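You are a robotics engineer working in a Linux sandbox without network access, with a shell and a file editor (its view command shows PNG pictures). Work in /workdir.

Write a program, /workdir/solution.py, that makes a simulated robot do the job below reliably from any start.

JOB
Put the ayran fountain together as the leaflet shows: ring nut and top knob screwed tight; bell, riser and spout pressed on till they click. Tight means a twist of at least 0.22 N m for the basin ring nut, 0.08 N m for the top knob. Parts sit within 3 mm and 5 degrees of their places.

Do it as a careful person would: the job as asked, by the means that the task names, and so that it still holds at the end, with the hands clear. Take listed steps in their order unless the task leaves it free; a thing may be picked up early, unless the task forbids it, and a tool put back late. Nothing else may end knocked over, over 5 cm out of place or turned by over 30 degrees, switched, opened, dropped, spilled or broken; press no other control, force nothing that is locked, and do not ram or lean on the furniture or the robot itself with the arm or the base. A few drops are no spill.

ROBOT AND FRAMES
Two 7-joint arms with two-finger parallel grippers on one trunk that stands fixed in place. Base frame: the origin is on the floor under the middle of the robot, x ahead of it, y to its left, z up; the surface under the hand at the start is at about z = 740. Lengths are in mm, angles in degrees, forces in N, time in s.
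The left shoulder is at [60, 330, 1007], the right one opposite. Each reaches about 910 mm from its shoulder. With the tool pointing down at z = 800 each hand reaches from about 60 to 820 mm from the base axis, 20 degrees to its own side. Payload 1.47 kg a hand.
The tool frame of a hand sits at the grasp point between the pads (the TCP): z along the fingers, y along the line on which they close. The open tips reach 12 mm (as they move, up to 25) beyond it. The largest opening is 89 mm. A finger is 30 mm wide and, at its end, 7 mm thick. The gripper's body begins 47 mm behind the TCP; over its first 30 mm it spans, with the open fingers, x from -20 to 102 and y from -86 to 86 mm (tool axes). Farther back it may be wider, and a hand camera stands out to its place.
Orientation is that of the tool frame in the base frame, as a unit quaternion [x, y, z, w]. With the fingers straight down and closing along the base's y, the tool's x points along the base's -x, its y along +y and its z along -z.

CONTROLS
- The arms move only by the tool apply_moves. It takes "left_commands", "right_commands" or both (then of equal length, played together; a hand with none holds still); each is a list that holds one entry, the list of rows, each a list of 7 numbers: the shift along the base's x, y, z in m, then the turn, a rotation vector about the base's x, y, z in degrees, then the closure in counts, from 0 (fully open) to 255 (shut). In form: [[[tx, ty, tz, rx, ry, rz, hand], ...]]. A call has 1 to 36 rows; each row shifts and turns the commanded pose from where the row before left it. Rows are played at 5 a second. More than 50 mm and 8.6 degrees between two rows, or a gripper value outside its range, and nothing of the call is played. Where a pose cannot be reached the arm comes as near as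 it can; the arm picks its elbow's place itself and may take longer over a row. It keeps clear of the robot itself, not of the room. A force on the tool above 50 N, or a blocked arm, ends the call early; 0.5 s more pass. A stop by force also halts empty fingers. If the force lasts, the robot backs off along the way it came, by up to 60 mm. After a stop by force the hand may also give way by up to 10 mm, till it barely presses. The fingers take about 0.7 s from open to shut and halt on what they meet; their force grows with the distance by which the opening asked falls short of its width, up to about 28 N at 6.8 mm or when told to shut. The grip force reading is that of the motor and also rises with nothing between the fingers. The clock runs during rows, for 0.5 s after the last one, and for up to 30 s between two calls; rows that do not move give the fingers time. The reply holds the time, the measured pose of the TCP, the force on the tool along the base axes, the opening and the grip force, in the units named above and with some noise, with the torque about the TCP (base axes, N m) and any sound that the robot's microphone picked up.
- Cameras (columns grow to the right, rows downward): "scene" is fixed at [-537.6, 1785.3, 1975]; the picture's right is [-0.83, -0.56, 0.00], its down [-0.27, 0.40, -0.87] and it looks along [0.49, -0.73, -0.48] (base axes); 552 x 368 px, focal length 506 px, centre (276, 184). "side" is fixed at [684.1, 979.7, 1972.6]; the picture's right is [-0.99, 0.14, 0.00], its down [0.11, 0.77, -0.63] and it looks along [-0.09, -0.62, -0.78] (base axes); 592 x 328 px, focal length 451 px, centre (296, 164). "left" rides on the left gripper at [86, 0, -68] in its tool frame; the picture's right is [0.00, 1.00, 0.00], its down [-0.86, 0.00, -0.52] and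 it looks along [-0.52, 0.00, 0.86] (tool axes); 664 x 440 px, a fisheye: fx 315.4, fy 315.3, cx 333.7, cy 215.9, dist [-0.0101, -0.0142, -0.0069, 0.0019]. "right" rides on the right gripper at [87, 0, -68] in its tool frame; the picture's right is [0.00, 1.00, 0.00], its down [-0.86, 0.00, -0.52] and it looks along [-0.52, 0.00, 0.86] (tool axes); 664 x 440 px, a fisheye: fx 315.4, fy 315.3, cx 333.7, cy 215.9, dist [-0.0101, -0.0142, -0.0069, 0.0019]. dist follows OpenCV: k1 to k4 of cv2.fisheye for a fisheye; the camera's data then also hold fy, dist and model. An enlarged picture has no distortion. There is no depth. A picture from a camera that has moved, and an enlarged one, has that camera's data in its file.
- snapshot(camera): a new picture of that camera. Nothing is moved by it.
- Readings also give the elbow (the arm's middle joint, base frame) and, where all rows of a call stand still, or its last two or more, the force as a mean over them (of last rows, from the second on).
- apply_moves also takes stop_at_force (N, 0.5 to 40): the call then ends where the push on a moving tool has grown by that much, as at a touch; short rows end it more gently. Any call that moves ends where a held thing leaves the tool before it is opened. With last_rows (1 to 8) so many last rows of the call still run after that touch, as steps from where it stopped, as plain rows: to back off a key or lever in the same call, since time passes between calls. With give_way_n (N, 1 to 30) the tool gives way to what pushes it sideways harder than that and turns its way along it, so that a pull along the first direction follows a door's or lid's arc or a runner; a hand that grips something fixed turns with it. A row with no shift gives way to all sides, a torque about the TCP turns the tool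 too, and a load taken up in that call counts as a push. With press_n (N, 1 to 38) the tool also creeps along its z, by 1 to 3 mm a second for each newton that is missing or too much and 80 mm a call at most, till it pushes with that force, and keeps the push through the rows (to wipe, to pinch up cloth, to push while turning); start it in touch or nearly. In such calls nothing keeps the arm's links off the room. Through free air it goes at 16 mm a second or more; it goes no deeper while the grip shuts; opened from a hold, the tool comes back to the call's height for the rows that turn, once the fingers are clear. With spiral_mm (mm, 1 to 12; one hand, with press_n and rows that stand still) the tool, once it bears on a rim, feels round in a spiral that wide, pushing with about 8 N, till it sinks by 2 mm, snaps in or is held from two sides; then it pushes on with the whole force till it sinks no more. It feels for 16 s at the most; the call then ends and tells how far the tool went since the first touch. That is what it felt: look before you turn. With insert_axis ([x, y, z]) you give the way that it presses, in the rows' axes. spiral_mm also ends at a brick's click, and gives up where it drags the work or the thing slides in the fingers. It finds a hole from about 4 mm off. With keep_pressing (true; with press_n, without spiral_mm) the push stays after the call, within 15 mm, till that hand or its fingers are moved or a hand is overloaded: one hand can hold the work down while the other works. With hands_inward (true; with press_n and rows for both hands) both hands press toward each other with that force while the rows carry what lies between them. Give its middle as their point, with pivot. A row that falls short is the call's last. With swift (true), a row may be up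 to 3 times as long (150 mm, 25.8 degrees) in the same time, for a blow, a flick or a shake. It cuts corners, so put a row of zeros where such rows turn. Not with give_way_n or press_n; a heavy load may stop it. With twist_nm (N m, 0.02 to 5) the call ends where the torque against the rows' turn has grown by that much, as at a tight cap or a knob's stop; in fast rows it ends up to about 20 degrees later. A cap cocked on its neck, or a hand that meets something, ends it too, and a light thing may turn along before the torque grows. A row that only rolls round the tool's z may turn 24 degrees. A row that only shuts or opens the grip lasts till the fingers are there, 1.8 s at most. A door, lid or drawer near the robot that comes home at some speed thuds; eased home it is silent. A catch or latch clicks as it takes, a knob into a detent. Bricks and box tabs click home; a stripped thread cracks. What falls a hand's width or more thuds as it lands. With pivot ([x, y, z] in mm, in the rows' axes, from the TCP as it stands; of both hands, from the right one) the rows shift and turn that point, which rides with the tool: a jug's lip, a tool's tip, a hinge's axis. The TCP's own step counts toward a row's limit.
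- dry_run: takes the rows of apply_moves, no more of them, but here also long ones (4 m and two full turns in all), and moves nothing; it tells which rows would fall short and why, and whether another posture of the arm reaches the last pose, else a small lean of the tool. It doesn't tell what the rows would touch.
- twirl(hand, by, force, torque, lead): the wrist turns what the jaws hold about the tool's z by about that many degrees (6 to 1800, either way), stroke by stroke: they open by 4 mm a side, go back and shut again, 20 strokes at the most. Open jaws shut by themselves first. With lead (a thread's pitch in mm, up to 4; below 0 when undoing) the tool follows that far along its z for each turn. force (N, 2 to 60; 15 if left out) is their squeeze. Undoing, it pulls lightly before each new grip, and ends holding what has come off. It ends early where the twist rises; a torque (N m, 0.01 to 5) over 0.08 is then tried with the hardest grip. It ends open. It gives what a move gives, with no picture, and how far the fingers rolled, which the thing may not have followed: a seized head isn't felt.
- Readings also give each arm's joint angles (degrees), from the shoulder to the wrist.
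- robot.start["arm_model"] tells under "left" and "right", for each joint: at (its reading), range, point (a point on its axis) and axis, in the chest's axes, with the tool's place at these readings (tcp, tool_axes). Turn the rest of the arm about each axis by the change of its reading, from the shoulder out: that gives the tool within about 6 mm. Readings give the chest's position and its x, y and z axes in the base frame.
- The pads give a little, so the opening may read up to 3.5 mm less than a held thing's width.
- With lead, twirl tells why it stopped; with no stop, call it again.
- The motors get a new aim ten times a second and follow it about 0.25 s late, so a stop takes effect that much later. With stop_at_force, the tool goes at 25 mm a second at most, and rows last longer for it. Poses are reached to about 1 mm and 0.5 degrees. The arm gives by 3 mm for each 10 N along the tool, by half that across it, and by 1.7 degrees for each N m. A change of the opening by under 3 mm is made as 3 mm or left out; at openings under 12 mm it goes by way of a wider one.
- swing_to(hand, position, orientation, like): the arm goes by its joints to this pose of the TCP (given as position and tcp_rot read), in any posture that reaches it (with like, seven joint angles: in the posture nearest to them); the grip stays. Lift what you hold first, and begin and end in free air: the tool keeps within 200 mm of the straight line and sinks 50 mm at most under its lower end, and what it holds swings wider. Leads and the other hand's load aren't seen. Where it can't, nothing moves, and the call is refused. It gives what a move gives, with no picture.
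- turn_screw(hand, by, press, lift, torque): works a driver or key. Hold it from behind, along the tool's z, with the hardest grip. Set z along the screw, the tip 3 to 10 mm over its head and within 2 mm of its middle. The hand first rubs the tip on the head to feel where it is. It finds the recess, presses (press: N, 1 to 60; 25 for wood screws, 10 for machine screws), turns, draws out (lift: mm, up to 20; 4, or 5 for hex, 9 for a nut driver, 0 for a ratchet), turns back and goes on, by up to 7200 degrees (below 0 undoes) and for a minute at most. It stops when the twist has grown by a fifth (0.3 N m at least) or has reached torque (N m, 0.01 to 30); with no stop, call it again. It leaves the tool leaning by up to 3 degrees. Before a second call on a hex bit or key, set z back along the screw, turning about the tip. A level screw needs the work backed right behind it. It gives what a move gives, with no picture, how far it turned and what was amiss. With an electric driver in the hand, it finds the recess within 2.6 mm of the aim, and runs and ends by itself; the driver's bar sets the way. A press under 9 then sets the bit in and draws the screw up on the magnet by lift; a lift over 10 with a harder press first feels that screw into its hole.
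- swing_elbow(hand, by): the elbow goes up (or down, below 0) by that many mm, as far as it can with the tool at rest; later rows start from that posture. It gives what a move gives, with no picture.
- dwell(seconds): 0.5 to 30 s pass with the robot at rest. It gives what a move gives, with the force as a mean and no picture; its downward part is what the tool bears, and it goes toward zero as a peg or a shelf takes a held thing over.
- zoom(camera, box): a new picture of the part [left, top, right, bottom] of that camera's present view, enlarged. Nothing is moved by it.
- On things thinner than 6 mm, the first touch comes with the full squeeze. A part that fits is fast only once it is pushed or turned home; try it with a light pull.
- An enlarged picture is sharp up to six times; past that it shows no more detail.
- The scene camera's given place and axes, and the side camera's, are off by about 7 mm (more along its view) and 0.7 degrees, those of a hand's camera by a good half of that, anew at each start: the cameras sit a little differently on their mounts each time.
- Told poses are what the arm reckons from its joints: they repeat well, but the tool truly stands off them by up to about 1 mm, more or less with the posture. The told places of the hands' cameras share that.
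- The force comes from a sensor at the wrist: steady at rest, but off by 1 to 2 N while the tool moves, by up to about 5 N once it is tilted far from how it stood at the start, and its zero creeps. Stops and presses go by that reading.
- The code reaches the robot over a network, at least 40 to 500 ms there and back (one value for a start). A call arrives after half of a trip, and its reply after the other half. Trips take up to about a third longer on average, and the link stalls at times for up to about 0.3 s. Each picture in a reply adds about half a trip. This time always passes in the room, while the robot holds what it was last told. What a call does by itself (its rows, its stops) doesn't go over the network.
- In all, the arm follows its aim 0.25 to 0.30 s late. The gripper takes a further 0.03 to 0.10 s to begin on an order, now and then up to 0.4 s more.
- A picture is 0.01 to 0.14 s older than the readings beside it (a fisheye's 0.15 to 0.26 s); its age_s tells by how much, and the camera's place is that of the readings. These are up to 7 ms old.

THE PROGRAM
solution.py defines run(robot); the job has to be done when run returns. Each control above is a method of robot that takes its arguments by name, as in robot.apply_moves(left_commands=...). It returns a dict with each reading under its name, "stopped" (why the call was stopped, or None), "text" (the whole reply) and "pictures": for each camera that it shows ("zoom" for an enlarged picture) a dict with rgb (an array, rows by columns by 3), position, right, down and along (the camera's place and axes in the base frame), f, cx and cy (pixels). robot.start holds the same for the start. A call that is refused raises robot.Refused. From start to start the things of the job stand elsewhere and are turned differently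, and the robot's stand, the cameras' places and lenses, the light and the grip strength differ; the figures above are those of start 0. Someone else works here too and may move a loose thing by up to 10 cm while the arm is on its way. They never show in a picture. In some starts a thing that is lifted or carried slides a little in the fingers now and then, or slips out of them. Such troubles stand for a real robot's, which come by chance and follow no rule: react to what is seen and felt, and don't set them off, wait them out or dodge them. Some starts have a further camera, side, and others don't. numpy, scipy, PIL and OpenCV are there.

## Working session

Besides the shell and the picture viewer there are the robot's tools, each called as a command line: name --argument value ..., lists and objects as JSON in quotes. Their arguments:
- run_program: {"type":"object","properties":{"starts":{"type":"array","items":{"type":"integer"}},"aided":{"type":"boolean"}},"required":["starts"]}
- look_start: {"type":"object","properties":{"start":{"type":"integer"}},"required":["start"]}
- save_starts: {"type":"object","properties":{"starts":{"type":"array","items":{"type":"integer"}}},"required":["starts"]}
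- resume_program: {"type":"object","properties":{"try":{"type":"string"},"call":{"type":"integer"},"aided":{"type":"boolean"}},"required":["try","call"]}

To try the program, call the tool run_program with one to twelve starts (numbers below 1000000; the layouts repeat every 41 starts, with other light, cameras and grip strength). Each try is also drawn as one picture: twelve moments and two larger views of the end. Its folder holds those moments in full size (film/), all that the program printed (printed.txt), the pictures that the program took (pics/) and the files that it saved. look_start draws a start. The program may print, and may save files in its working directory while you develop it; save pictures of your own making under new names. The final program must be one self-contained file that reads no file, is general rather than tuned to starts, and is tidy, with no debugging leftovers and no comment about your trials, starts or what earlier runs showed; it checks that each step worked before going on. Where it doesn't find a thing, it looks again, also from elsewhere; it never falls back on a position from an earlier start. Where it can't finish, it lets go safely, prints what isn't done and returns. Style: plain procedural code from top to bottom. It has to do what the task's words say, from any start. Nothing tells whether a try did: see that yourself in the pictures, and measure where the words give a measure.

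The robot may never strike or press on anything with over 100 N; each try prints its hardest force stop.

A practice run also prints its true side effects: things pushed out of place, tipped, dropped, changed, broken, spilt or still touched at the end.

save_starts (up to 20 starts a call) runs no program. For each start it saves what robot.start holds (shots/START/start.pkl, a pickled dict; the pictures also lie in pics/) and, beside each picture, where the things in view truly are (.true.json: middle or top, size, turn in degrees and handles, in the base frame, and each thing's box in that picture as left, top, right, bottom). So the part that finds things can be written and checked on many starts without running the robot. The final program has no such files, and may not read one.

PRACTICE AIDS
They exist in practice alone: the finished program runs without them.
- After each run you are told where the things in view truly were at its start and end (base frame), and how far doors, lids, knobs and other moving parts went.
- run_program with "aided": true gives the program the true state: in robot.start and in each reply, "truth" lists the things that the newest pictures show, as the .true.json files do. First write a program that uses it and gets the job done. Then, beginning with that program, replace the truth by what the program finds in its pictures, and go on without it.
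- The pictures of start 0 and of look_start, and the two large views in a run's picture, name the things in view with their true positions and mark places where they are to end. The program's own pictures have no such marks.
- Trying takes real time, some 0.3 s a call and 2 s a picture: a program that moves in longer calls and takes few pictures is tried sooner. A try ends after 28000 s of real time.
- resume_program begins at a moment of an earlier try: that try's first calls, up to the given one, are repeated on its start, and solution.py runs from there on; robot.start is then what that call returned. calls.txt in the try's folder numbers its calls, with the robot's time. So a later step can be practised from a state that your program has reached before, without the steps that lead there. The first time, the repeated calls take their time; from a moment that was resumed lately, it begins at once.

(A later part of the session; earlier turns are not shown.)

```bash
cd /workdir && cat src/75_survey.py
```

```text
# ------------------------------------------------------------ finding things
def coloured(view, colour):
    """The pixels that may belong to a thing of this colour; grey things only show by their edges."""
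    balanced = view["smooth"] / job.white[view["hand"]]
    hue, saturation, value = cv2.split(cv2.cvtColor(balanced.astype(np.float32), cv2.COLOR_RGB2HSV))
    if colour in HUES:
        return (np.abs((hue - HUES[colour] + 180) % 360 - 180) < 8 + 15 * (colour == "green")) & (saturation > 0.2)
    pale = cv2.dilate(saturation, np.ones((7, 7))) < 0.25
    return pale & (value < 0.5 if colour == "black" else np.abs(edge_field(view, 1)) > 0.6)


def likely_spots(view, name, level, known):
    """Spots at this level where the picture shows most of the thing's colour, the known things aside."""
    if name == "leaflet":
        return np.array([(850, y, level) for y in range(-300, 301, 150)])
    mask = coloured(view, THINGS[name]["colour"]).astype(np.uint8)
    for thing, frame in known.items():
        hull = cv2.convexHull(np.clip(project(view, carry(frame, cloud(thing))), -9e3, 9e3).astype(np.int32))
        cv2.fillConvexPoly(mask, hull, 0)
        cv2.polylines(mask, [hull], True, 0, 7)
    spots = np.stack(np.meshgrid(np.arange(220, 980, 2.0), np.arange(-720, 720, 2.0), level), -1)[:, :, 0]
    middles = spots + Z * min(height(name) / 2, 20)
    pixels = project(view, middles).astype(np.float32)
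    found = cv2.remap(mask, pixels[..., 0], pixels[..., 1], cv2.INTER_NEAREST) > 0
    found[found] = ~hidden(view, middles[found])
    share, around = (cv2.GaussianBlur(found.astype(np.float32), (0, 0), blur)
                     for blur in (min(size(name), 60) / 4, size(name)))
    peaks = (share - around > 0.04) & (share == cv2.dilate(share, np.ones((21, 21))))
    return spots[peaks][np.argsort((around - share)[peaks])][:4]


def scan(view, name, spot, reach, cell):
    """The best fit of the thing near the spot, whichever way it may rest; what is hidden counts against it."""
    fold, step = THINGS[name].get("fold"), 180 * cell / max(size(name), 25)
    fits = []
    for rest in rests_of(name):
        if rest[1] > 170 and "reversible" in THINGS[name]:
            continue
        span = 360 if 0 < rest[1] < 170 else 360 / fold if fold else step
        yaws = np.arange(-24, 24, step) if name == "leaflet" else np.arange(0, span, step)
        for sector in np.array_split(yaws, 1 + 5 * (span == 360 and cell == 1)):
            guesses = [resting(name, spot, yaw, rest) for yaw in sector]
            fits.append(locate(dict(view, hands=[]), model_of(name), guesses, np.eye(3), reach,
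                               (3, 3, 0.3, 0, 0, 6), cell))
    return best_of(fits)


def find(hand, wide, name, spots):
    """Look for the thing at these spots of a wide picture, then in enlarged ones; returns the fair fits."""
    reach, coarse, fine = (120, 4, 1.5) if name == "leaflet" else (10 + 0.4 * size(name), 2, 1)
    fits = []
    for score, frame in sorted([scan(wide, name, spot, reach, coarse) for spot in spots], key=lambda fit: -fit[0]):
        if score < (0.45 if fits else 0.15) or any(fit[0] > SURE + 0.05 and not upset(name, fit[1]) for fit in fits):
            break
        points, level = carry(frame, cloud(name)), spots[0][2]
        close = picture_of(hand, points[points[:, 2] < level + 130], 15)
        fits.append(scan(close, name, np.r_[middle(name, frame)[:2], level], 12, fine))
    return [fit for fit in fits if fit[0] > FAIR]


def confirmed(name, fits, earlier):
    """The fits that count; odd lines can pass for an upset part, so that has to be seen from two places."""
    for score, frame in fits:
        alike = [fit for fit in earlier if nearest_rest(name, fit[1]) == nearest_rest(name, frame)
                 and np.linalg.norm(middle(name, fit[1]) - middle(name, frame)) < 8]
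        if alike or not upset(name, frame):
            yield best_of([(score, frame), *alike])


def move_camera(hand, position, outward):
    """Bring the hand's camera here, looking down and by this slope toward the hand's own side."""
    park(other(hand))
    camera = aimed(position, (0, outward * SIDE[hand], -1), -SIDE[hand] * X)
    travel(hand, raised(hand, camera @ inverse(job.camera[hand]), 0))


def move_fountain(position):
    shift = np.r_[position[:2] - job.at["base"][:2, 3], 0]
    for name in list(filter(is_on, job.at)):
        job.at[name] = shifted(job.at[name], shift)


def views_round(floor, points):
    """Pictures of these points from all round a spot."""
    hand = BUILDER if floor[1] > -40 else HELPER
    park(other(hand))
    for roll in range(-120, 121, 60):
        over = rolled(hand, np.r_[floor[:2], max(floor[2], TABLE + 60) + 220], -Z, roll)
        outlook = raised(hand, over @ pose(80 * X), 0)
        if strain(hand, outlook) < 1:
            travel(hand, outlook)
            yield picture_of(hand, points, 25)


def views_into(bowl):
    """Pictures of the bowl from all round, which the bowl's outline brings into agreement."""
    frame, views, seen_at = job.at[bowl], [], []
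    for view in views_round(carry(frame, Z * BOWLS[bowl]), carry(frame, cloud(bowl))):
        score, found = locate(view, model_of(bowl), [frame], np.eye(3), 12, (3, 3, 0.1, 0, 0, 0))
        if score > FAIR:
            views.append(view)
            seen_at.append(found[:3, 3])
    place = np.mean(seen_at or [frame[:3, 3]], axis=0)
    if is_on(bowl):
        move_fountain(place)
    else:
        job.at[bowl] = pose(place)
    return [dict(view, eye=view["eye"] + place - spot) for view, spot in zip(views, seen_at)]


def sunk(name, frame):
    """Whether the thing would be partly within the table or within another thing."""
    points = carry(frame, cloud(name))
    within = points[:, 2] < TABLE - 4
    for thing, place in all_but(name):
        within |= in_solid(cv2.erode(model_of(thing)["solid"], np.ones((41, 41))), carry(inverse(place), points))
    return within.mean() > 0.02


def has_colour(name, frame, views):
    """Whether at least two of the views show the thing's colour where it would be."""
    colour, points = THINGS[name]["colour"], carry(frame, cloud(name))
    shares = [cv2.remap(coloured(view, colour).astype(np.uint8), project(view, points)[None].astype(np.float32),
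                        None, cv2.INTER_NEAREST).mean() for view in views]
    return colour not in HUES or np.sum(np.greater(shares, 0.15)) >= 2


def find_stray(name, views, floor, reach):
    """Look near a spot for a part that may lie or lean there in any way; returns (score, pose)."""
    model = model_of(name)
    guesses = [resting(name, floor, yaw, rest) for rest in rests_of(name) for yaw in range(0, 360, 12)]
    for yaw, tilt, level, spin in qmc.Halton(4, scramble=False).random(1400 if model["rods"] else 700):
        upward = 1 - tilt * (1 if "reversible" in THINGS[name] else 2)
        frame = turn(Z, 360 * yaw) @ turn(Y, np.degrees(np.arccos(upward))) @ turn(Z, 360 * spin)
        frame = grounded(name, pose(floor) @ frame @ pose(-model["pivot"]))
        guesses.append(shifted(frame, Z * (floor[2] - TABLE + size(name) * level ** 2)))
    if np.linalg.norm((floor - job.at["base"][:3, 3])[:2]) < 8:
        guesses += [seat(name, job.at["base"]) @ pose(rise * Z) @ turn(Z, yaw)
                    for rise in (2, 10) for yaw in range(0, 180, 15)]
    best = (0.0, None)
    for view in views:
        for likely in sightings(view, model, guesses, grid(X, Y, reach, 2.5), 2.5):
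            score, frame = triangulate(view, views, model, likely)
            if score > best[0] and not sunk(name, frame) and has_colour(name, frame, views):
                best = (score, frame)
        if best[0] > SURE + 0.1:
            break
    return best


def find_near(name, spot):
    views = list(views_round(spot, spot + grid(X, Y, size(name) + 30, 10) + Z * size(name) / 2))
    return find_stray(name, views, spot, 20 + 0.5 * size(name))


def stray_fits(name, hints):
    """Fits of a missing part where it was half made out, in what it may have fallen into, and where hints agree."""
    if name in job.at:
        yield find_near(name, np.r_[middle(name, job.at[name])[:2], TABLE])
    for bowl, floor in BOWLS.items():
        if bowl in job.at and bowl != name and (bowl != "base" or "basin" not in job.built):
            views = views_into(bowl)
            score, frame = find_stray(name, views, carry(job.at[bowl], Z * floor), 0.8 * size(bowl))
            yield score, frame
            if score > 0.2:
                yield find_near(name, np.r_[middle(name, frame)[:2], job.at[bowl][2, 3] + floor])
    hints = np.reshape(hints, (-1, 3))
    hints = hints[((hints[:, :2] > job.zone[0] - 100) & (hints[:, :2] < job.zone[1] + 100)).all(1)]
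    for _ in range(3):
        group = max(np.linalg.norm(hints[:, None] - hints, axis=2) < 20, key=sum, default=[])
        if sum(group) >= 2:
            yield find_near(name, hints[group].mean(0))
            hints = hints[~group]


def look_about(names, anchor):
    """Look for these things from one place after another; returns their best fits, and hints of where they are."""
    found, seen, hints = ({name: nothing for name in names} for nothing in ((0.0, None), [], []))
    for hand, x, y in LOOKOUTS:
        wanted = [name for name in names if found[name][0] <= SURE]
        if not wanted:
            break
        move_camera(hand, (x, y, 1160), 0.27)
        corners = [(x + dx, y + SIDE[hand] * dy, TABLE) for dx, dy in ((-350, 0), (380, 0), (0, -270), (0, 330))]
        wide = picture_of(hand, corners, 0)
        job.white[hand] = np.median(wide["smooth"], axis=(0, 1))
        for name in wanted:
            known = {thing: frame for thing, (score, frame) in found.items() if score > SURE}
            spots = likely_spots(wide, name, TABLE + THINGS[name]["seat"] if name == anchor else TABLE, known)
            fits = find(hand, wide, name, spots)
            found[name] = best_of([found[name], *confirmed(name, fits, seen[name])])
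            seen[name] = seen[name] + fits
            hints[name] = [*hints[name], *spots, *((*middle(name, frame)[:2], TABLE) for _, frame in fits)]
    return found, hints


def survey():
    """Find the fountain and all that lies about."""
    anchor = "basin" if "basin" in job.built else "base"
    fountain = {name: frame for name, frame in job.at.items() if is_on(name)} or {"base": pose(TABLE * Z)}
    found, hints = look_about([name for name in SEARCH_ORDER if name == anchor or name not in fountain], anchor)
    if found[anchor][1] is None:
        raise Trouble("the %s is nowhere to be seen" % anchor)
    job.at = {name: frame for name, (_, frame) in found.items() if frame is not None} | fountain
    move_fountain(found[anchor][1][:3, 3])
    if job.zone is None:
        places = np.array([frame[:2, 3] for frame in job.at.values()])
        job.zone = np.array([places.min(0) - 40, places.max(0) + 40])
    job.strays, job.cramped = set(), set()
    for name in ORDER:
        if name in found and name != anchor and found[name][0] <= SURE:
            for score, frame in stray_fits(name, hints[name]):
                if score > max(found[name][0], FAIR + 0.15):
                    found[name], job.at[name] = (score, frame), frame
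                    job.strays.add(name)
                if score > SURE:
                    break
    job.strays = {name for name in job.strays if not is_on(name)}
```

```bash
cd /workdir && cat src/80_build.py
```

```text
# ------------------------------------------------------------------ building
def look_at_host(name):
    """Measure the part that takes the held one, and with it where the fountain stands."""
    host = THINGS[name]["host"]
    near_top = np.linalg.norm(cloud(host) - Z * height(host), axis=1) < (200 if name in ("gasket", "basin") else 50)
    view = picture_of(BUILDER, carry(job.at[host], cloud(host)[near_top]), 10,
                      [(name, load_pose(BUILDER))] + all_but(host))
    score, found = locate(view, spinning(host), [job.at[host]], np.eye(3), 7, (2, 2, 0.5, 0, 0, 2), 0.7)
    if score < FAIR:
        raise Trouble("the %s is not where it was" % host)
    move_fountain(found[:3, 3])


def look_at_shaft():
    """Measure how the square shaft is turned, and with it the base."""
    base = job.at["base"]
    park(HELPER)
    travel(BUILDER, rolled(BUILDER, base[:3, 3] + 150 * Z, -Z, 0))
    view = picture_of(BUILDER, carry(base, [82 * Z, 96 * Z]), 12)
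    guesses = [base @ turn(Z, yaw) for yaw in range(-45, 45, 5)]
    score, found = locate(view, dict(model_of("shaft"), profile=[]), guesses, np.eye(3), 3, (1, 1, 0.3, 0, 0, 3), 0.3)
    if score < FAIR:
        raise Trouble("the shaft cannot be made out")
    job.at["base"] = pose(base[:3, 3], found[:3, :3])


def seating_turn(name):
    """The turn about the fountain's axis at which the arm can best set the part in its place."""
    hold, points = job.held[BUILDER].hold, surroundings(job.at, job.built)
    options = []
    for yaw in range(0, 360, 90 if name == "impeller" else 15):
        low = seat(name, job.at["base"]) @ turn(Z, yaw) @ inverse(hold)
        high = shifted(low, Z * (THINGS[name]["entry"] + 30))
        cost = (25 * max(strain(BUILDER, low), strain(BUILDER, high)) ** 2 + 0.03 * abs(roll_of(BUILDER, low))
                + 3 * max(0, 20 - room(BUILDER, low, width(BUILDER), points)))
        options.append((-cost, turn(Z, yaw)))
    return best_of(options)[1]


def line_up(name):
    """Bring the held part over its place till it nearly meets the fountain; returns that place."""
    spin, entry = seating_turn(name), THINGS[name]["entry"]
    aside = {"basin": 140, "dish": 50}.get(name, 25)
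    hover = shifted(seat(name, job.at["base"]) @ spin, Z * (entry + 38)) @ inverse(job.held[BUILDER].hold)
    travel(BUILDER, raised(BUILDER, shifted(hover, -aside * hover[:3, 0]), 0))
    if not look_in_hand(BUILDER):
        raise Trouble("the %s does not sit in the fingers as it should" % name)
    look_at_host(name)
    place = seat(name, job.at["base"]) @ spin
    goal = place @ inverse(job.held[BUILDER].hold)
    line(BUILDER, shifted(goal, Z * (entry + 25)), step=12)
    line(BUILDER, shifted(goal, Z * (entry + 4)), step=5, rest=2, stop_at_force=5)
    settle(BUILDER, shifted(goal, Z * (entry + 4)))
    check_load(BUILDER)
    return place


def above(place):
    """How far the held part is above its place."""
    return load_pose(BUILDER)[2, 3] - place[2, 3]


def lower(name, place):
    """Lower the held part till it just bears; tells whether it went on that far."""
    bearing = THINGS[name].get("thread", (1.7 * ("clicks" in THINGS[name]),))[0]
    depth = max(0, above(place) - bearing + 0.7)
    count = int(depth / 1.5) + 1
    play(BUILDER, [[0, 0, -depth / count / 1000, 0, 0, 0]] * count, 2, stop_at_force=9 if name == "basin" else 5)
    return above(place) < bearing + 2


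def relax():
    """Bring the commanded pose, which a push has led deeper, back to the tool."""
    swing(BUILDER, tool(BUILDER), joints(BUILDER))


def press(push, **options):
    play(BUILDER, [], 8, press_n=push, insert_axis=[0, 0, -1], **options)
    relax()


def set_on(name):
    """Set the held part on the fountain, feeling for the way in where it catches; returns its place."""
    for feeling in [dict(give_way_n=1.5), dict(spiral_mm=3)] * 2:
        place = line_up(name)
        if lower(name, place):
            return place
        press(8, **feeling)
        if lower(name, place):
            return place
        lift(BUILDER, THINGS[name]["entry"] + 20 - above(place))
    raise Trouble("the %s does not go on" % name)


def snap_back():
    """Try a column that may be loose with a light pull; if it comes along, push it straight home."""
    start, idle = tool(BUILDER), force(BUILDER)
    line(BUILDER, shifted(start, 7 * Z), step=1, rest=2, stop_at_force=6.5)
    job.loose = int(tool(BUILDER)[2, 3] > start[2, 3] + 1)
    for _ in range(45):
        push = force(BUILDER) - idle
        if not job.loose or push[2] > 33:
            break
        sideways = 0.7 * ((start - tool(BUILDER))[:3, 3] + push / SWAY)[:2]
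        play(BUILDER, [[*sideways / 1000, -0.0015, *0.5 * turn_between(tool(BUILDER), start)]], 3)
    relax()


def grip_stud(place):
    """The spout would slide through the pads, so the fingers go up to its stud and press on its top."""
    set_opening(BUILDER, THINGS["spout"]["grip"][0] + 10)
    goal = aimed(carry(place, Z * (29.5 + tip(6))), -Z, tool(BUILDER)[:3, 0])
    line(BUILDER, goal, step=8, rest=2)
    settle(BUILDER, goal)
    set_opening(BUILDER, 0)


def press_home():
    """Press harder and harder till the part clicks; tells whether the whole column is then fast."""
    job.loose += 1
    for push in (20, 26, 33):
        if job.loose:
            press(push, give_way_n=1.5)
    for _ in range(4):
        if job.loose:
            snap_back()
    return not job.loose


def screw_nut(place):
    """Screw the ring nut tight; the tool creeps up it, so it is set right again before each run of strokes."""
    thickness, low, _ = THINGS["ring nut"]["grip"]
    length, twist = THINGS["ring nut"]["thread"]
    for thread_left in (length, length / 2, 0, 0, 0, 0):
        grip = aimed(carry(place, Z * (thread_left + low + 2.2 + tip(thickness))), -Z, tool(BUILDER)[:3, 0])
        if apart(tool(BUILDER), grip) > 1.5 or angle(tool(BUILDER)[:3, 2], -Z) > 1.5:
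            set_opening(BUILDER, thickness + 12)
            line(BUILDER, grip, step=3, rest=2, stop_at_force=8)
            settle(BUILDER, grip)
        twirled = call("twirl", hand=BUILDER, by=1800, force=20, torque=twist, lead=1)
        if "torque asked for" in twirled["text"] and width(BUILDER) > thickness:
            return True
    return False


def roll_wrist(position, roll, swivel=0):
    """Turn the builder's last joint alone; rows would stir the whole arm, and a jolt springs the bell off."""
    like = np.add([*joints(BUILDER)[:6], roll], (0, 0, swivel, 0, 0, 0, 0))
    swing(BUILDER, aimed(position, -Z, (tool(BUILDER) @ turn(Z, joints(BUILDER)[6] - roll))[:3, 0]), like)


def side_push():
    """The level force on the builder's tool, reckoned from the torque at its wrist, which reads far steadier."""
    return force(BUILDER) * (1, 1, 0) + np.cross(Z, job.reading[BUILDER + "_ft_torque"]) / 0.142


def felt_axis(position, idle):
    """The position, moved toward where the pads feel the knob."""
    closing = tool(BUILDER)[:3, 1]
    push = (side_push() - idle) @ closing
    offset = (tool(BUILDER)[:3, 3] - position) @ closing + push / 5
    return position + 0.7 * offset * closing * (abs(push) > 0.3 and not job.loose)


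def touch_knob(position, roll):
    """Shut the fingers lightly on the knob, anew if they push it aside; returns its axis and the idle side push."""
    thickness = THINGS["knob"]["grip"][0]
    for attempt in range(8):
        if width(BUILDER) < thickness + 4:
            set_opening(BUILDER, thickness + 9)
        roll_wrist(position, roll, 8 * (-1) ** attempt * (attempt > 0))
        if attempt < 6 and abs(carry(inverse(tool(BUILDER)), position)[1]) > 0.35 + 0.05 * attempt:
            continue
        idle = side_push()
        set_opening(BUILDER, thickness - 1)
        position = felt_axis(position, idle)
        if np.linalg.norm(side_push() - idle) < 1.2:
            break
    return position, idle


def screw_knob(place):
    """Run the knob down its thread with a light grip, which lets it centre itself, then twist it tight."""
    thickness = THINGS["knob"]["grip"][0]
    position = carry(place, Z * (6.5 + tip(thickness)))
    position = touch_knob(position, 60)[0]
    for count, strokes in enumerate((8, 2, 3, 3, 3)):
        for _ in range(strokes):
            position, idle = touch_knob(position, 150)
            if count > 1:
                set_opening(BUILDER, 0)
            for roll in (60, -40, -150):
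                roll_wrist(position, roll)
                position = felt_axis(position, idle)
        for _ in range(6):
            position = touch_knob(position, 0)[0]
            set_opening(BUILDER, 0)
            if job.loose:
                snap_back()
                continue
            twisted = play(BUILDER, [[0, 0, 0, 0, 0, -4]] * 8, twist_nm=THINGS["knob"]["thread"][1])
            if not job.loose:
                break
        if not job.loose and "torque grew" in twisted["text"]:
            return True
    return False


def fasten(name, place):
    """Screw or press the part home if it needs that; tells whether it is fast."""
    if name == "ring nut":
        return screw_nut(place)
    if name == "knob":
        return screw_knob(place) and not job.loose
    if name == "spout":
        grip_stud(place)
    return "clicks" not in THINGS[name] or press_home()


def check_seat(name, place):
    """Look at the part that was just let go; it has to sit level and all the way down."""
    view = picture_of(BUILDER, carry(place, cloud(name)), 10, all_but(name))
    guesses = [shifted(place, z * Z) for z in np.arange(-1, THINGS[name]["entry"] + 5)]
    score, found = locate(view, spinning(name), guesses, np.eye(3), 0, (0.3, 0.3, 2, 1.5, 1.5, 3), 0.25)
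    if score < FAIR:
        del job.at[name]
        raise Trouble("the %s is not on the fountain" % name)
    if apart(found, place) > 2.8 or angle(found[:3, 2], Z) > 4.5:
        job.at[name] = pose(found[:3, 3], place[:3, :3])
        raise Trouble("the %s does not sit in its place" % name)


def turn_nut_over():
    """The nut's thread takes one way up only; if it lifts off its seat, it is put down as the wrong way up."""
    pick(BUILDER, "ring nut", False)
    nut, start = job.held[BUILDER], load_pose(BUILDER)
    if line(BUILDER, shifted(tool(BUILDER), 45 * Z), step=3, stop_at_force=6)["stopped"]:
        let_go(BUILDER, start)
    else:
        flip = pose(height("ring nut") * Z) @ turn(X, 180)
        nut.hold, nut.rest = nut.hold @ flip, nut.rest @ flip
        set_down(BUILDER)


def mount(name):
    if name not in job.at:
        raise Trouble("the %s is nowhere to be seen" % name)
    if name == "impeller" and not is_on(name):
        look_at_shaft()
    if name == "ring nut" and apart(job.at[name], seat(name, job.at["base"])) < 1:
        turn_nut_over()
    if is_on(name) and "thread" in THINGS[name]:
        pick(BUILDER, name, False)
        place = seat(name, job.at["base"])
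    else:
        fetch(name)
        place = set_on(name)
    try:
        fast = fasten(name, place)
    finally:
        let_go(BUILDER, place)
    check_seat(name, place)
    if not fast:
        raise Trouble("the %s is not fast" % name)
    job.built.append(name)


def lay_out():
    """Bring the base and the parts to where the builder can work with them."""
    job.site = choose_site()
    for name in [*job.strays, *ORDER]:
        if name in job.at and name not in job.built:
            make_handy(name)
    if apart(job.site, job.at["base"]) > 1:
        slide_base()


def free_hands():
    """Put down whatever is held and take both hands, open, out of the way."""
    for hand in (BUILDER, HELPER):
        if hand in job.held:
            set_down(hand)
        park(hand)
        set_opening(hand, OPEN)


def build():
    free_hands()
    survey()
    lay_out()
    for name in ORDER[len(job.built) - 1:]:
        mount(name)


def persist(work, tries):
    """Do the work, beginning anew from how things then stand, till it has gone wrong so often at the same part."""
    setbacks = []
    while setbacks.count(len(job.built)) < tries:
        try:
            return work()
        except (Trouble, job.robot.Refused) as trouble:
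            print("Starting over:", trouble)
            setbacks.append(len(job.built))


def run(robot):
    begin(robot)
    for hand in (BUILDER, HELPER):
        if calibrate(hand) < SURE:
            swing_over(hand, 580, 330)
            calibrate(hand)
    persist(build, 14)
    persist(free_hands, 4)
    missing = [name for name in ORDER if name not in job.built]
    print("Not mounted: " + ", ".join(missing) if missing else "The fountain is put together.")
```

```bash
cd /workdir && cat src/10_const.py src/50_camera.py; cat /tmp/t4.py; grep -n "stops so far" runs/056_start217/log.txt | head -3; ls runs/056_start217 | head -50
```

```text
"""Put the ayran fountain together as its leaflet shows.

The parts are found and measured by fitting their outlines to the pictures of the
hand cameras.  The left hand builds; the right hand fetches what the left cannot
reach and turns the parts that lie on their sides.  Lengths are in mm, angles in
degrees, forces in N, and a pose is a 4 x 4 matrix in the robot's base frame.
"""
from itertools import product
from types import SimpleNamespace

import cv2
import numpy as np
from scipy.spatial import cKDTree
from scipy.spatial.transform import Rotation
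from scipy.stats import qmc

TABLE = 740.0
X, Y, Z = np.eye(3)
BUILDER, HELPER = "left", "right"
SIDE = {"left": 1, "right": -1}

# ---------------------------------------------------------------- the things
# The leaflet's origin is the middle of its lower edge; its sheet leans back along this direction.
UP_THE_SHEET = np.array([np.sin(0.5), 0, np.cos(0.5)])

# A thing's z axis is the fountain's axis and its origin the middle of its underside.
# "profile" is its half section as (radius, height); "rods" are (from, to, radius),
# repeated "fold" times round the axis; a rod without thickness is a plain edge.
# "fins" are boxes, by their far corner, that hide what lies behind them.
# "lobes" are the number and depth of the ribs round it, and "spins" the turns about its axis
# that a fit tries out.  A "reversible" thing looks the same either way up.
# "grip" is the thickness between the pads and the stretch of the axis that they may cover.
# "seat" is the height of the underside in the finished fountain, "host" the part that takes
# it, and "entry" how far above its seat it meets that part.  A part either "clicks" home, or
# has a "thread" (its length, and the twist in N m to tighten it with), or just rests there.
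# "rests" are the ways in which a part can lie: the turn about its axis, the tilt of that axis,
# the height of the origin, and the tilt at which to let it go again.  Where the two tilts differ
# the part is upset, and is righted by its "purchase": the thickness between the pads and the
# ends of the line that they are to cover.  Otherwise it is handed over as it lies, the helper's
# fingers covering it up to the height "share"; "ends" are the heights of two faces by which it
# can be moved as well, and how far short of its axis the finger tips then stay.
THINGS = {
    "base": dict(
        profile=[(0, 0), (85, 0), (85, 48), (83, 50), (74, 50), (74, 59), (66, 59), (66, 50),
                 (14, 50), (14, 78.4), (12.2, 82.4), (3.5, 82.4), (3.5, 96), (0, 96)],
        colour="blue", grip=(28, 61, 78), seat=0),
    "shaft": dict(
        profile=[(0, 82), (2.9, 82), (2.9, 95.5), (0, 95.5)],
        rods=[((2.8, -2.5, 96), (2.8, 2.5, 96), 0), ((3, -2.5, 82.5), (3, 2.5, 82.5), 0),
              ((2.8, 2.8, 83), (2.8, 2.8, 95), 0)],
        fold=4),
    "gasket": dict(
        profile=[(15.8, 0), (26, 0), (26, 9), (15.8, 9), (14.6, 7.8), (14.6, 1.2)],
        reversible=True, colour="red", grip=(52, 0, 9), seat=50, host="base", entry=32.4),
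    "basin": dict(
        profile=[(15, 0), (79, 0), (105.3, 59.2), (101, 59.5), (80.4, 4.1), (15, 2.9)],
        colour="copper", grip=(4, 0, 60), seat=59, host="base", entry=23.4),
    "ring nut": dict(
        profile=[(15.5, 0), (20.1, 0), (20.4, 0.3), (20.4, 15.6), (20.1, 15.9), (15.5, 15.9), (14.5, 14.9), (14.5, 1)],
        lobes=(12, 0.55), spins=(0, 7.5, 15, 22.5), reversible=True, colour="black", grip=(42.6, 1, 15.7),
        seat=62.5, host="base", entry=20, thread=(6, 0.3),
        rests=[(0, 90, 20.8, 20), (0, 179.5, 16, 90)], purchase=(42.2, (0, 0, 1), (0, 0, 15))),
    "impeller": dict(
        profile=[(0, 0), (8.5, 0), (8.5, 17), (7.5, 18), (0, 18)],
        rods=[((3.25, -3.25, z), (3.25, 3.25, z), 0) for z in (-0.1, 18.1)]
        + [((19, -1.35, z), (19, 1.35, z), 0) for z in (0, 9)]
        + [((9, y, z), (19, y, z), 0) for y in (-1.35, 1.35) for z in (0, 9)]
        + [((19, y, 0), (19, y, 9), 0) for y in (-1.35, 1.35)],
        fins=[(18.8, 1.15, 8.8), (1.15, 18.8, 8.8)], fold=4, colour="green", grip=(17, 8.7, 17),
        seat=82.5, host="base", entry=13.5,
        rests=[(45, 90, 14.4, 25), (45, 123.4, 17, 36), (45, 179.5, 18, 123.4)],
        purchase=(29, (-9.5, 9.5, 0), (-9.5, 9.5, 9))),
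    "bell": dict(
        profile=[(22, 0), (26.5, 0), (26.5, 45), (13, 45), (13, 61), (10, 61), (8.6, 59.6),
                 (8.6, 45), (0, 45), (0, 42), (22, 42)],
        colour="grey", grip=(26, 45, 61), seat=62.5, host="impeller", entry=38, clicks=True,
        rests=[(0, 90, 26.5, 10), (0, 130, 49.3, 90), (0, 179.5, 61, 100)],
        purchase=(53, (0, 0, 15), (0, 0, 40))),
    "riser": dict(
        profile=[(6.9, 0), (7.2, 0), (8.3, 1.5), (8.3, 32), (14.5, 32), (14.5, 36), (8.3, 36), (8.3, 90),
                 (7.2, 92), (6.9, 92)],
        colour="grey", grip=(16.4, 36, 72), seat=108, host="bell", entry=16, clicks=True,
        rests=[(0, 96.5, 18.2, 96.5)], share=29, ends=(32, 36, 10.2)),
    "dish": dict(
        profile=[(8.9, 0), (35.7, 0), (55.5, 21.5), (53, 21.5), (34.5, 2.5), (12.5, 2.5), (12.5, 31.6),
                 (10.1, 31.6), (8.9, 30.4)],
        colour="copper", grip=(25, 9, 31), seat=144, host="riser", entry=56),
    "spout": dict(
        profile=[(9.9, 0), (14, 0), (14, 24), (12, 26), (3, 26), (3, 34.5), (2, 36), (0, 36), (0, 14),
                 (8.6, 14), (8.6, 1.3)],
        rods=[((0, 14, 21.2), (0, 24.5, 27.2), 3.9), ((0, 26, 27.8), (0, 36.3, 24.6), 3.9),
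              ((0, 38.6, 21), (0, 41, 10), 3.9)],
        fold=2, spins=range(-28, 29, 7), colour="brass", grip=(28, 0, 26),
        seat=186, host="riser", entry=14, clicks=True,
        rests=[(0, 90, 14, 90), (0, 135, 26.9, 90)], share=10, ends=(0, 36, -4),
        purchase=(28, (0, 0, 1), (0, 0, 15))),
    "knob": dict(
        profile=[(4.3, 0), (10.1, 0), (10.6, 0.5), (10.6, 11.5), (10.5, 16), (7, 21), (3, 24.1), (2, 28), (0, 28),
                 (0, 10), (3.3, 10), (3.3, 1)],
        lobes=(10, 0.4), spins=(0, 9, 18, 27), colour="brass", grip=(22.8, 0, 12),
        seat=212, host="spout", entry=10, thread=(6, 0.12),
        rests=[(0, 90, 11.3, 90), (0, 104, 14, 90), (0, 125, 17.8, 90)], share=5, ends=(0, 28, -3.5),
        purchase=(22.8, (0, 0, 1), (0, 0, 12))),
    "stand": dict(
        profile=[(0, 3), (14, 3), (14, 21), (10.2, 21), (9.2, 20), (9.2, 4), (0, 4)],
        rods=[((35, -35, 3), (35, 0, 3), 0), ((35, 0, 3), (35, 35, 3), 0)],
        fold=4, colour="grey"),
    "leaflet": dict(
        profile=[],
        rods=[(w * UP_THE_SHEET - 210 * Y, w * UP_THE_SHEET + 210 * Y, 0) for w in (0, 7, 95)]
        + [(y * Y, y * Y + 150 * UP_THE_SHEET, 0) for y in (-210, -201, -100.5, 0, 100.5, 201, 210)]),
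}
ORDER = ["gasket", "basin", "ring nut", "impeller", "bell", "riser", "dish", "spout", "knob"]
SEARCH_ORDER = ["leaflet", "base", "basin", "dish", "gasket", "impeller", "spout", "knob", "ring nut", "stand",
                "bell", "riser"]
LOOKOUTS = [(HELPER, 570, -80), (HELPER, 570, -330), (BUILDER, 570, 80), (BUILDER, 570, 330),
            (BUILDER, 440, 200), (BUILDER, 640, 220), (HELPER, 440, -200), (HELPER, 640, -220)]
# The things into which a part may fall, and the heights of their floors.
BOWLS = {"base": 50, "basin": 3.5, "dish": 2.5}
FAIR, SURE = 0.3, 0.55
SWIVELS = (0, -2, 2, -5, 5, -9, 9, -13, 13, -17, 17, -22, 22, -27, 27, -32, 32)
HUES = {"red": 2, "copper": 18, "brass": 41, "green": 133, "blue": 219}

# Straight stretches of the open fingers' outline as the hand's own camera sees it (tool frame).
FINGER_EDGES = [((9.2, 44.6, 11.38), (-9.5, 44.6, 11.38)), ((-15.2, 44.6, 4.9), (-15.2, 44.6, -23.7)),
                ((13, 51.5, 12.2), (13, 48, 12.2)), ((15, 51.8, 7.7), (15, 51.8, -4.7)),
                ((8, 58, -2.4), (8, 58, -22.5)), ((7, 65.78, -34.8), (7, 71.81, -40.99))]
OPEN = 88.8
# The force (N) with which the top of the fountain and the hand resist a millimetre of offset between them.
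SWAY = 2.0

job = SimpleNamespace()


class Trouble(Exception):
    """A step did not go as planned."""


# ---------------------------------------------------------- the hand cameras
def told_camera(picture):
    axes = np.c_[picture["right"], picture["down"], picture["along"]]
    return pose(picture["position"], Rotation.from_matrix(axes).as_matrix())


def picture_of(hand, points, margin, screens=()):
    """An enlarged picture that covers the points (base frame) and a margin round them, ready for fitting."""
    lens = job.lens[hand]
    local = carry(inverse(tool(hand) @ job.camera[hand]), points)
    off_axis = np.hypot(local[:, :1], local[:, 1:2]) + 1e-9
    pixels = (lens["cx"], lens["cy"]) + lens["f"] * np.arctan2(off_axis, local[:, 2:]) * local[:, :2] / off_axis
    extent = lens["rgb"].shape[1::-1]
    border = lens["f"] * margin / np.linalg.norm(local, axis=1, keepdims=True)
    low = np.clip((pixels - border).min(0), 0, np.subtract(extent, 40))
    high = np.clip((pixels + border).max(0), low + 40, extent)
    picture = call("zoom", camera=hand, box=[int(v) for v in (*low, *high)])["pictures"]["zoom"]
    camera = tool(hand) @ job.camera[hand]
    rgb = np.ascontiguousarray(picture["rgb"], np.uint8)
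    hands = [(tool(h), hand_boxes(width(h))[:-1 if h == hand else None]) for h in (BUILDER, HELPER)]
    return dict(rgb=rgb, smooth=cv2.GaussianBlur(rgb.astype(np.float32), (0, 0), 1.2), fields={}, hand=hand,
                eye=camera[:3, 3], axes=camera[:3, :3], f=picture["f"], hands=hands,
                centre=np.array([picture["cx"], picture["cy"]]) - 0.5, screens=list(screens))


def calibrate(hand):
    """Measure how the camera sits on the hand, from the outline of the open fingers."""
    edges = [(np.multiply(a, (1, side, 1)), np.multiply(b, (1, side, 1)), 0)
             for a, b in FINGER_EDGES for side in (-1, 1)]
    fingers = dict(profile=[], rods=edges, solid=None, pivot=np.zeros(3))
    job.camera[hand] = job.told_mount[hand]
    view = picture_of(hand, carry(tool(hand), [(20, y, z) for y, z in ((-75, -30), (75, -30), (0, 15), (0, -55))]), 0)
    view["hands"] = []
    guesses = [shifted(tool(hand), depth * view["axes"][:, 2]) for depth in np.arange(-20, 20.1, 1.25)]
    score, seen = locate(view, fingers, guesses, view["axes"], 9, (3, 3, 3, 0.7, 0.7, 0.7), 0.7)
    job.camera[hand] = inverse(seen) @ tool(hand) @ job.told_mount[hand]
    return score


def begin(robot):
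    job.robot, job.reading = robot, robot.start
    job.models, job.lens, job.told_mount, job.camera, job.white, job.shoulder = {}, {}, {}, {}, {}, {}
    job.clouds, job.at, job.held, job.built = {}, {}, {}, ["base"]
    job.closure, job.zone, job.blocked, job.loose = {BUILDER: 0, HELPER: 0}, None, [], 0
    job.strays, job.cramped = set(), set()
    for hand in (BUILDER, HELPER):
        job.shoulder[hand] = np.add(robot.start["chest position"], robot.start["arm_model"][hand]["point"][0])
        job.lens[hand] = robot.start["pictures"][hand]
        job.camera[hand] = job.told_mount[hand] = inverse(tool(hand)) @ told_camera(job.lens[hand])


exec(open('/tmp/bv.py').read())
import glob,time
NAMES={"base":"fountain base","gasket":"basin gasket","basin":"copper basin","ring nut":"basin ring nut","impeller":"pump impeller","bell":"pump bell","riser":"riser tube","dish":"foam dish","spout":"twin spout","knob":"top knob"}
for p in sys.argv[1:]:
    d=pickle.load(open('/workdir/runs/'+p,'rb')); vs=[]
    for v in d['views']:
        v['rgb']=cv2.imdecode(v.pop('png'),1); v['fields']={}; v['smooth']=cv2.GaussianBlur(v['rgb'].astype(np.float32),(0,0),1.2); vs.append(v)
    job.white={'left':np.median(cv2.imread(glob.glob('/workdir/runs/'+p.split('/')[0]+'/pics/000_left.*g')[0])[...,::-1],axis=(0,1))}; [v.setdefault('hand','left') for v in vs]
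    job.at=d['at']; name=d['name']; t=time.time()
    if 'bowl' in d: d['floor']=carry(job.at[d['bowl']],Z*BOWLS[d['bowl']]); d['reach']=0.8*size(d['bowl'])
    s,f=S.find_stray(name,vs,d['floor'],d['reach']); tr=d['truth'][NAMES[name]]
    print(p,name,'%.2f'%s,f is not None and (middle(name,f).round(),round(angle(f[:3,2],Z))),tr['centre'],tr['tilt'],'%.0fs'%(time.time()-t),
      ' '.join('%.2f c%.2f%s/d%.0f/t%.0f'%(a,colour_share(name,b,vs),'S'*int(sunk(name,b)),np.linalg.norm(middle(name,b)-tr['centre']),angle(b[:3,2],Z)) for a,b in []),flush=True)
    import resource; print('peak MB',resource.getrusage(resource.RUSAGE_SELF).ru_maxrss//1024,[len(v['fields']) for v in vs])
843:516 t1329 apply r  7 [600.1, -56.2, 855.7] F [0.2, -1.2, -2.7] T [-0.02, -0.04, -0.02] w 22.4 g 27.5 J [32, 26, -9, 105, 28, 40, 109] E [214, -245, 1247] | head pan, tilt: [12.8, 54.9] / heard: pop / stops so far: 1, the hardest at 50 N / stopped in row 3 (right hand): the force on the tool passed its limit at 50 N (the readings are from after the stop)
844:517 t1330 apply r {'stop_at_force': 5} 24 [600.5, -56.4, 855.3] F [0.9, -1.3, -2.3] T [-0.05, -0.01, -0.02] w 22.4 g 27.7 J [32, 26, -9, 105, 28, 40, 109] E [214, -245, 1247] | head pan, tilt: [12.8, 54.9] / stops so far: 1, the hardest at 50 N / stopped in row 3 (right hand): TOUCH
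845:518 t1331 apply r  1 [600.0, -55.7, 855.7] F [-0.8, -1.7, -1.1] T [0.05, -0.03, -0.04] w 30.4 g 0.1 J [31, 26, -9, 105, 28, 40, 109] E [214, -246, 1248] | head pan, tilt: [12.8, 54.9] / heard: thud / stops so far: 1, the hardest at 50 N
calls.txt
cp_lay_out__269.pkl
cp_lay_out__35.pkl
cp_lay_out__503.pkl
cp_lay_out__532.pkl
cp_lay_out__609.pkl
cp_lay_out__654.pkl
cp_lay_out__685.pkl
cp_lay_out__716.pkl
cp_mount_basin_133.pkl
cp_mount_bell_200.pkl
cp_mount_dish_324.pkl
cp_mount_gasket_113.pkl
cp_mount_impeller_175.pkl
cp_mount_knob_392.pkl
cp_mount_knob_532.pkl
cp_mount_knob_624.pkl
cp_mount_knob_654.pkl
cp_mount_knob_685.pkl
cp_mount_knob_716.pkl
cp_mount_ring_nut_152.pkl
cp_mount_riser_221.pkl
cp_mount_riser_288.pkl
cp_mount_spout_348.pkl
cp_survey__246.pkl
cp_survey__442.pkl
cp_survey__525.pkl
cp_survey__551.pkl
cp_survey__647.pkl
cp_survey__678.pkl
cp_survey__709.pkl
cp_survey__8.pkl
film
film.png
log.txt
o_001_0.jpg
o_002_1.jpg
o_012_2.jpg
o_013_3.jpg
o_014_4.jpg
o_015_5.jpg
o_016_6.jpg
o_017_10.jpg
o_017_11.jpg
o_017_12.jpg
o_017_13.jpg
o_017_14.jpg
o_017_15.jpg
o_017_16.jpg
o_017_17.jpg
```

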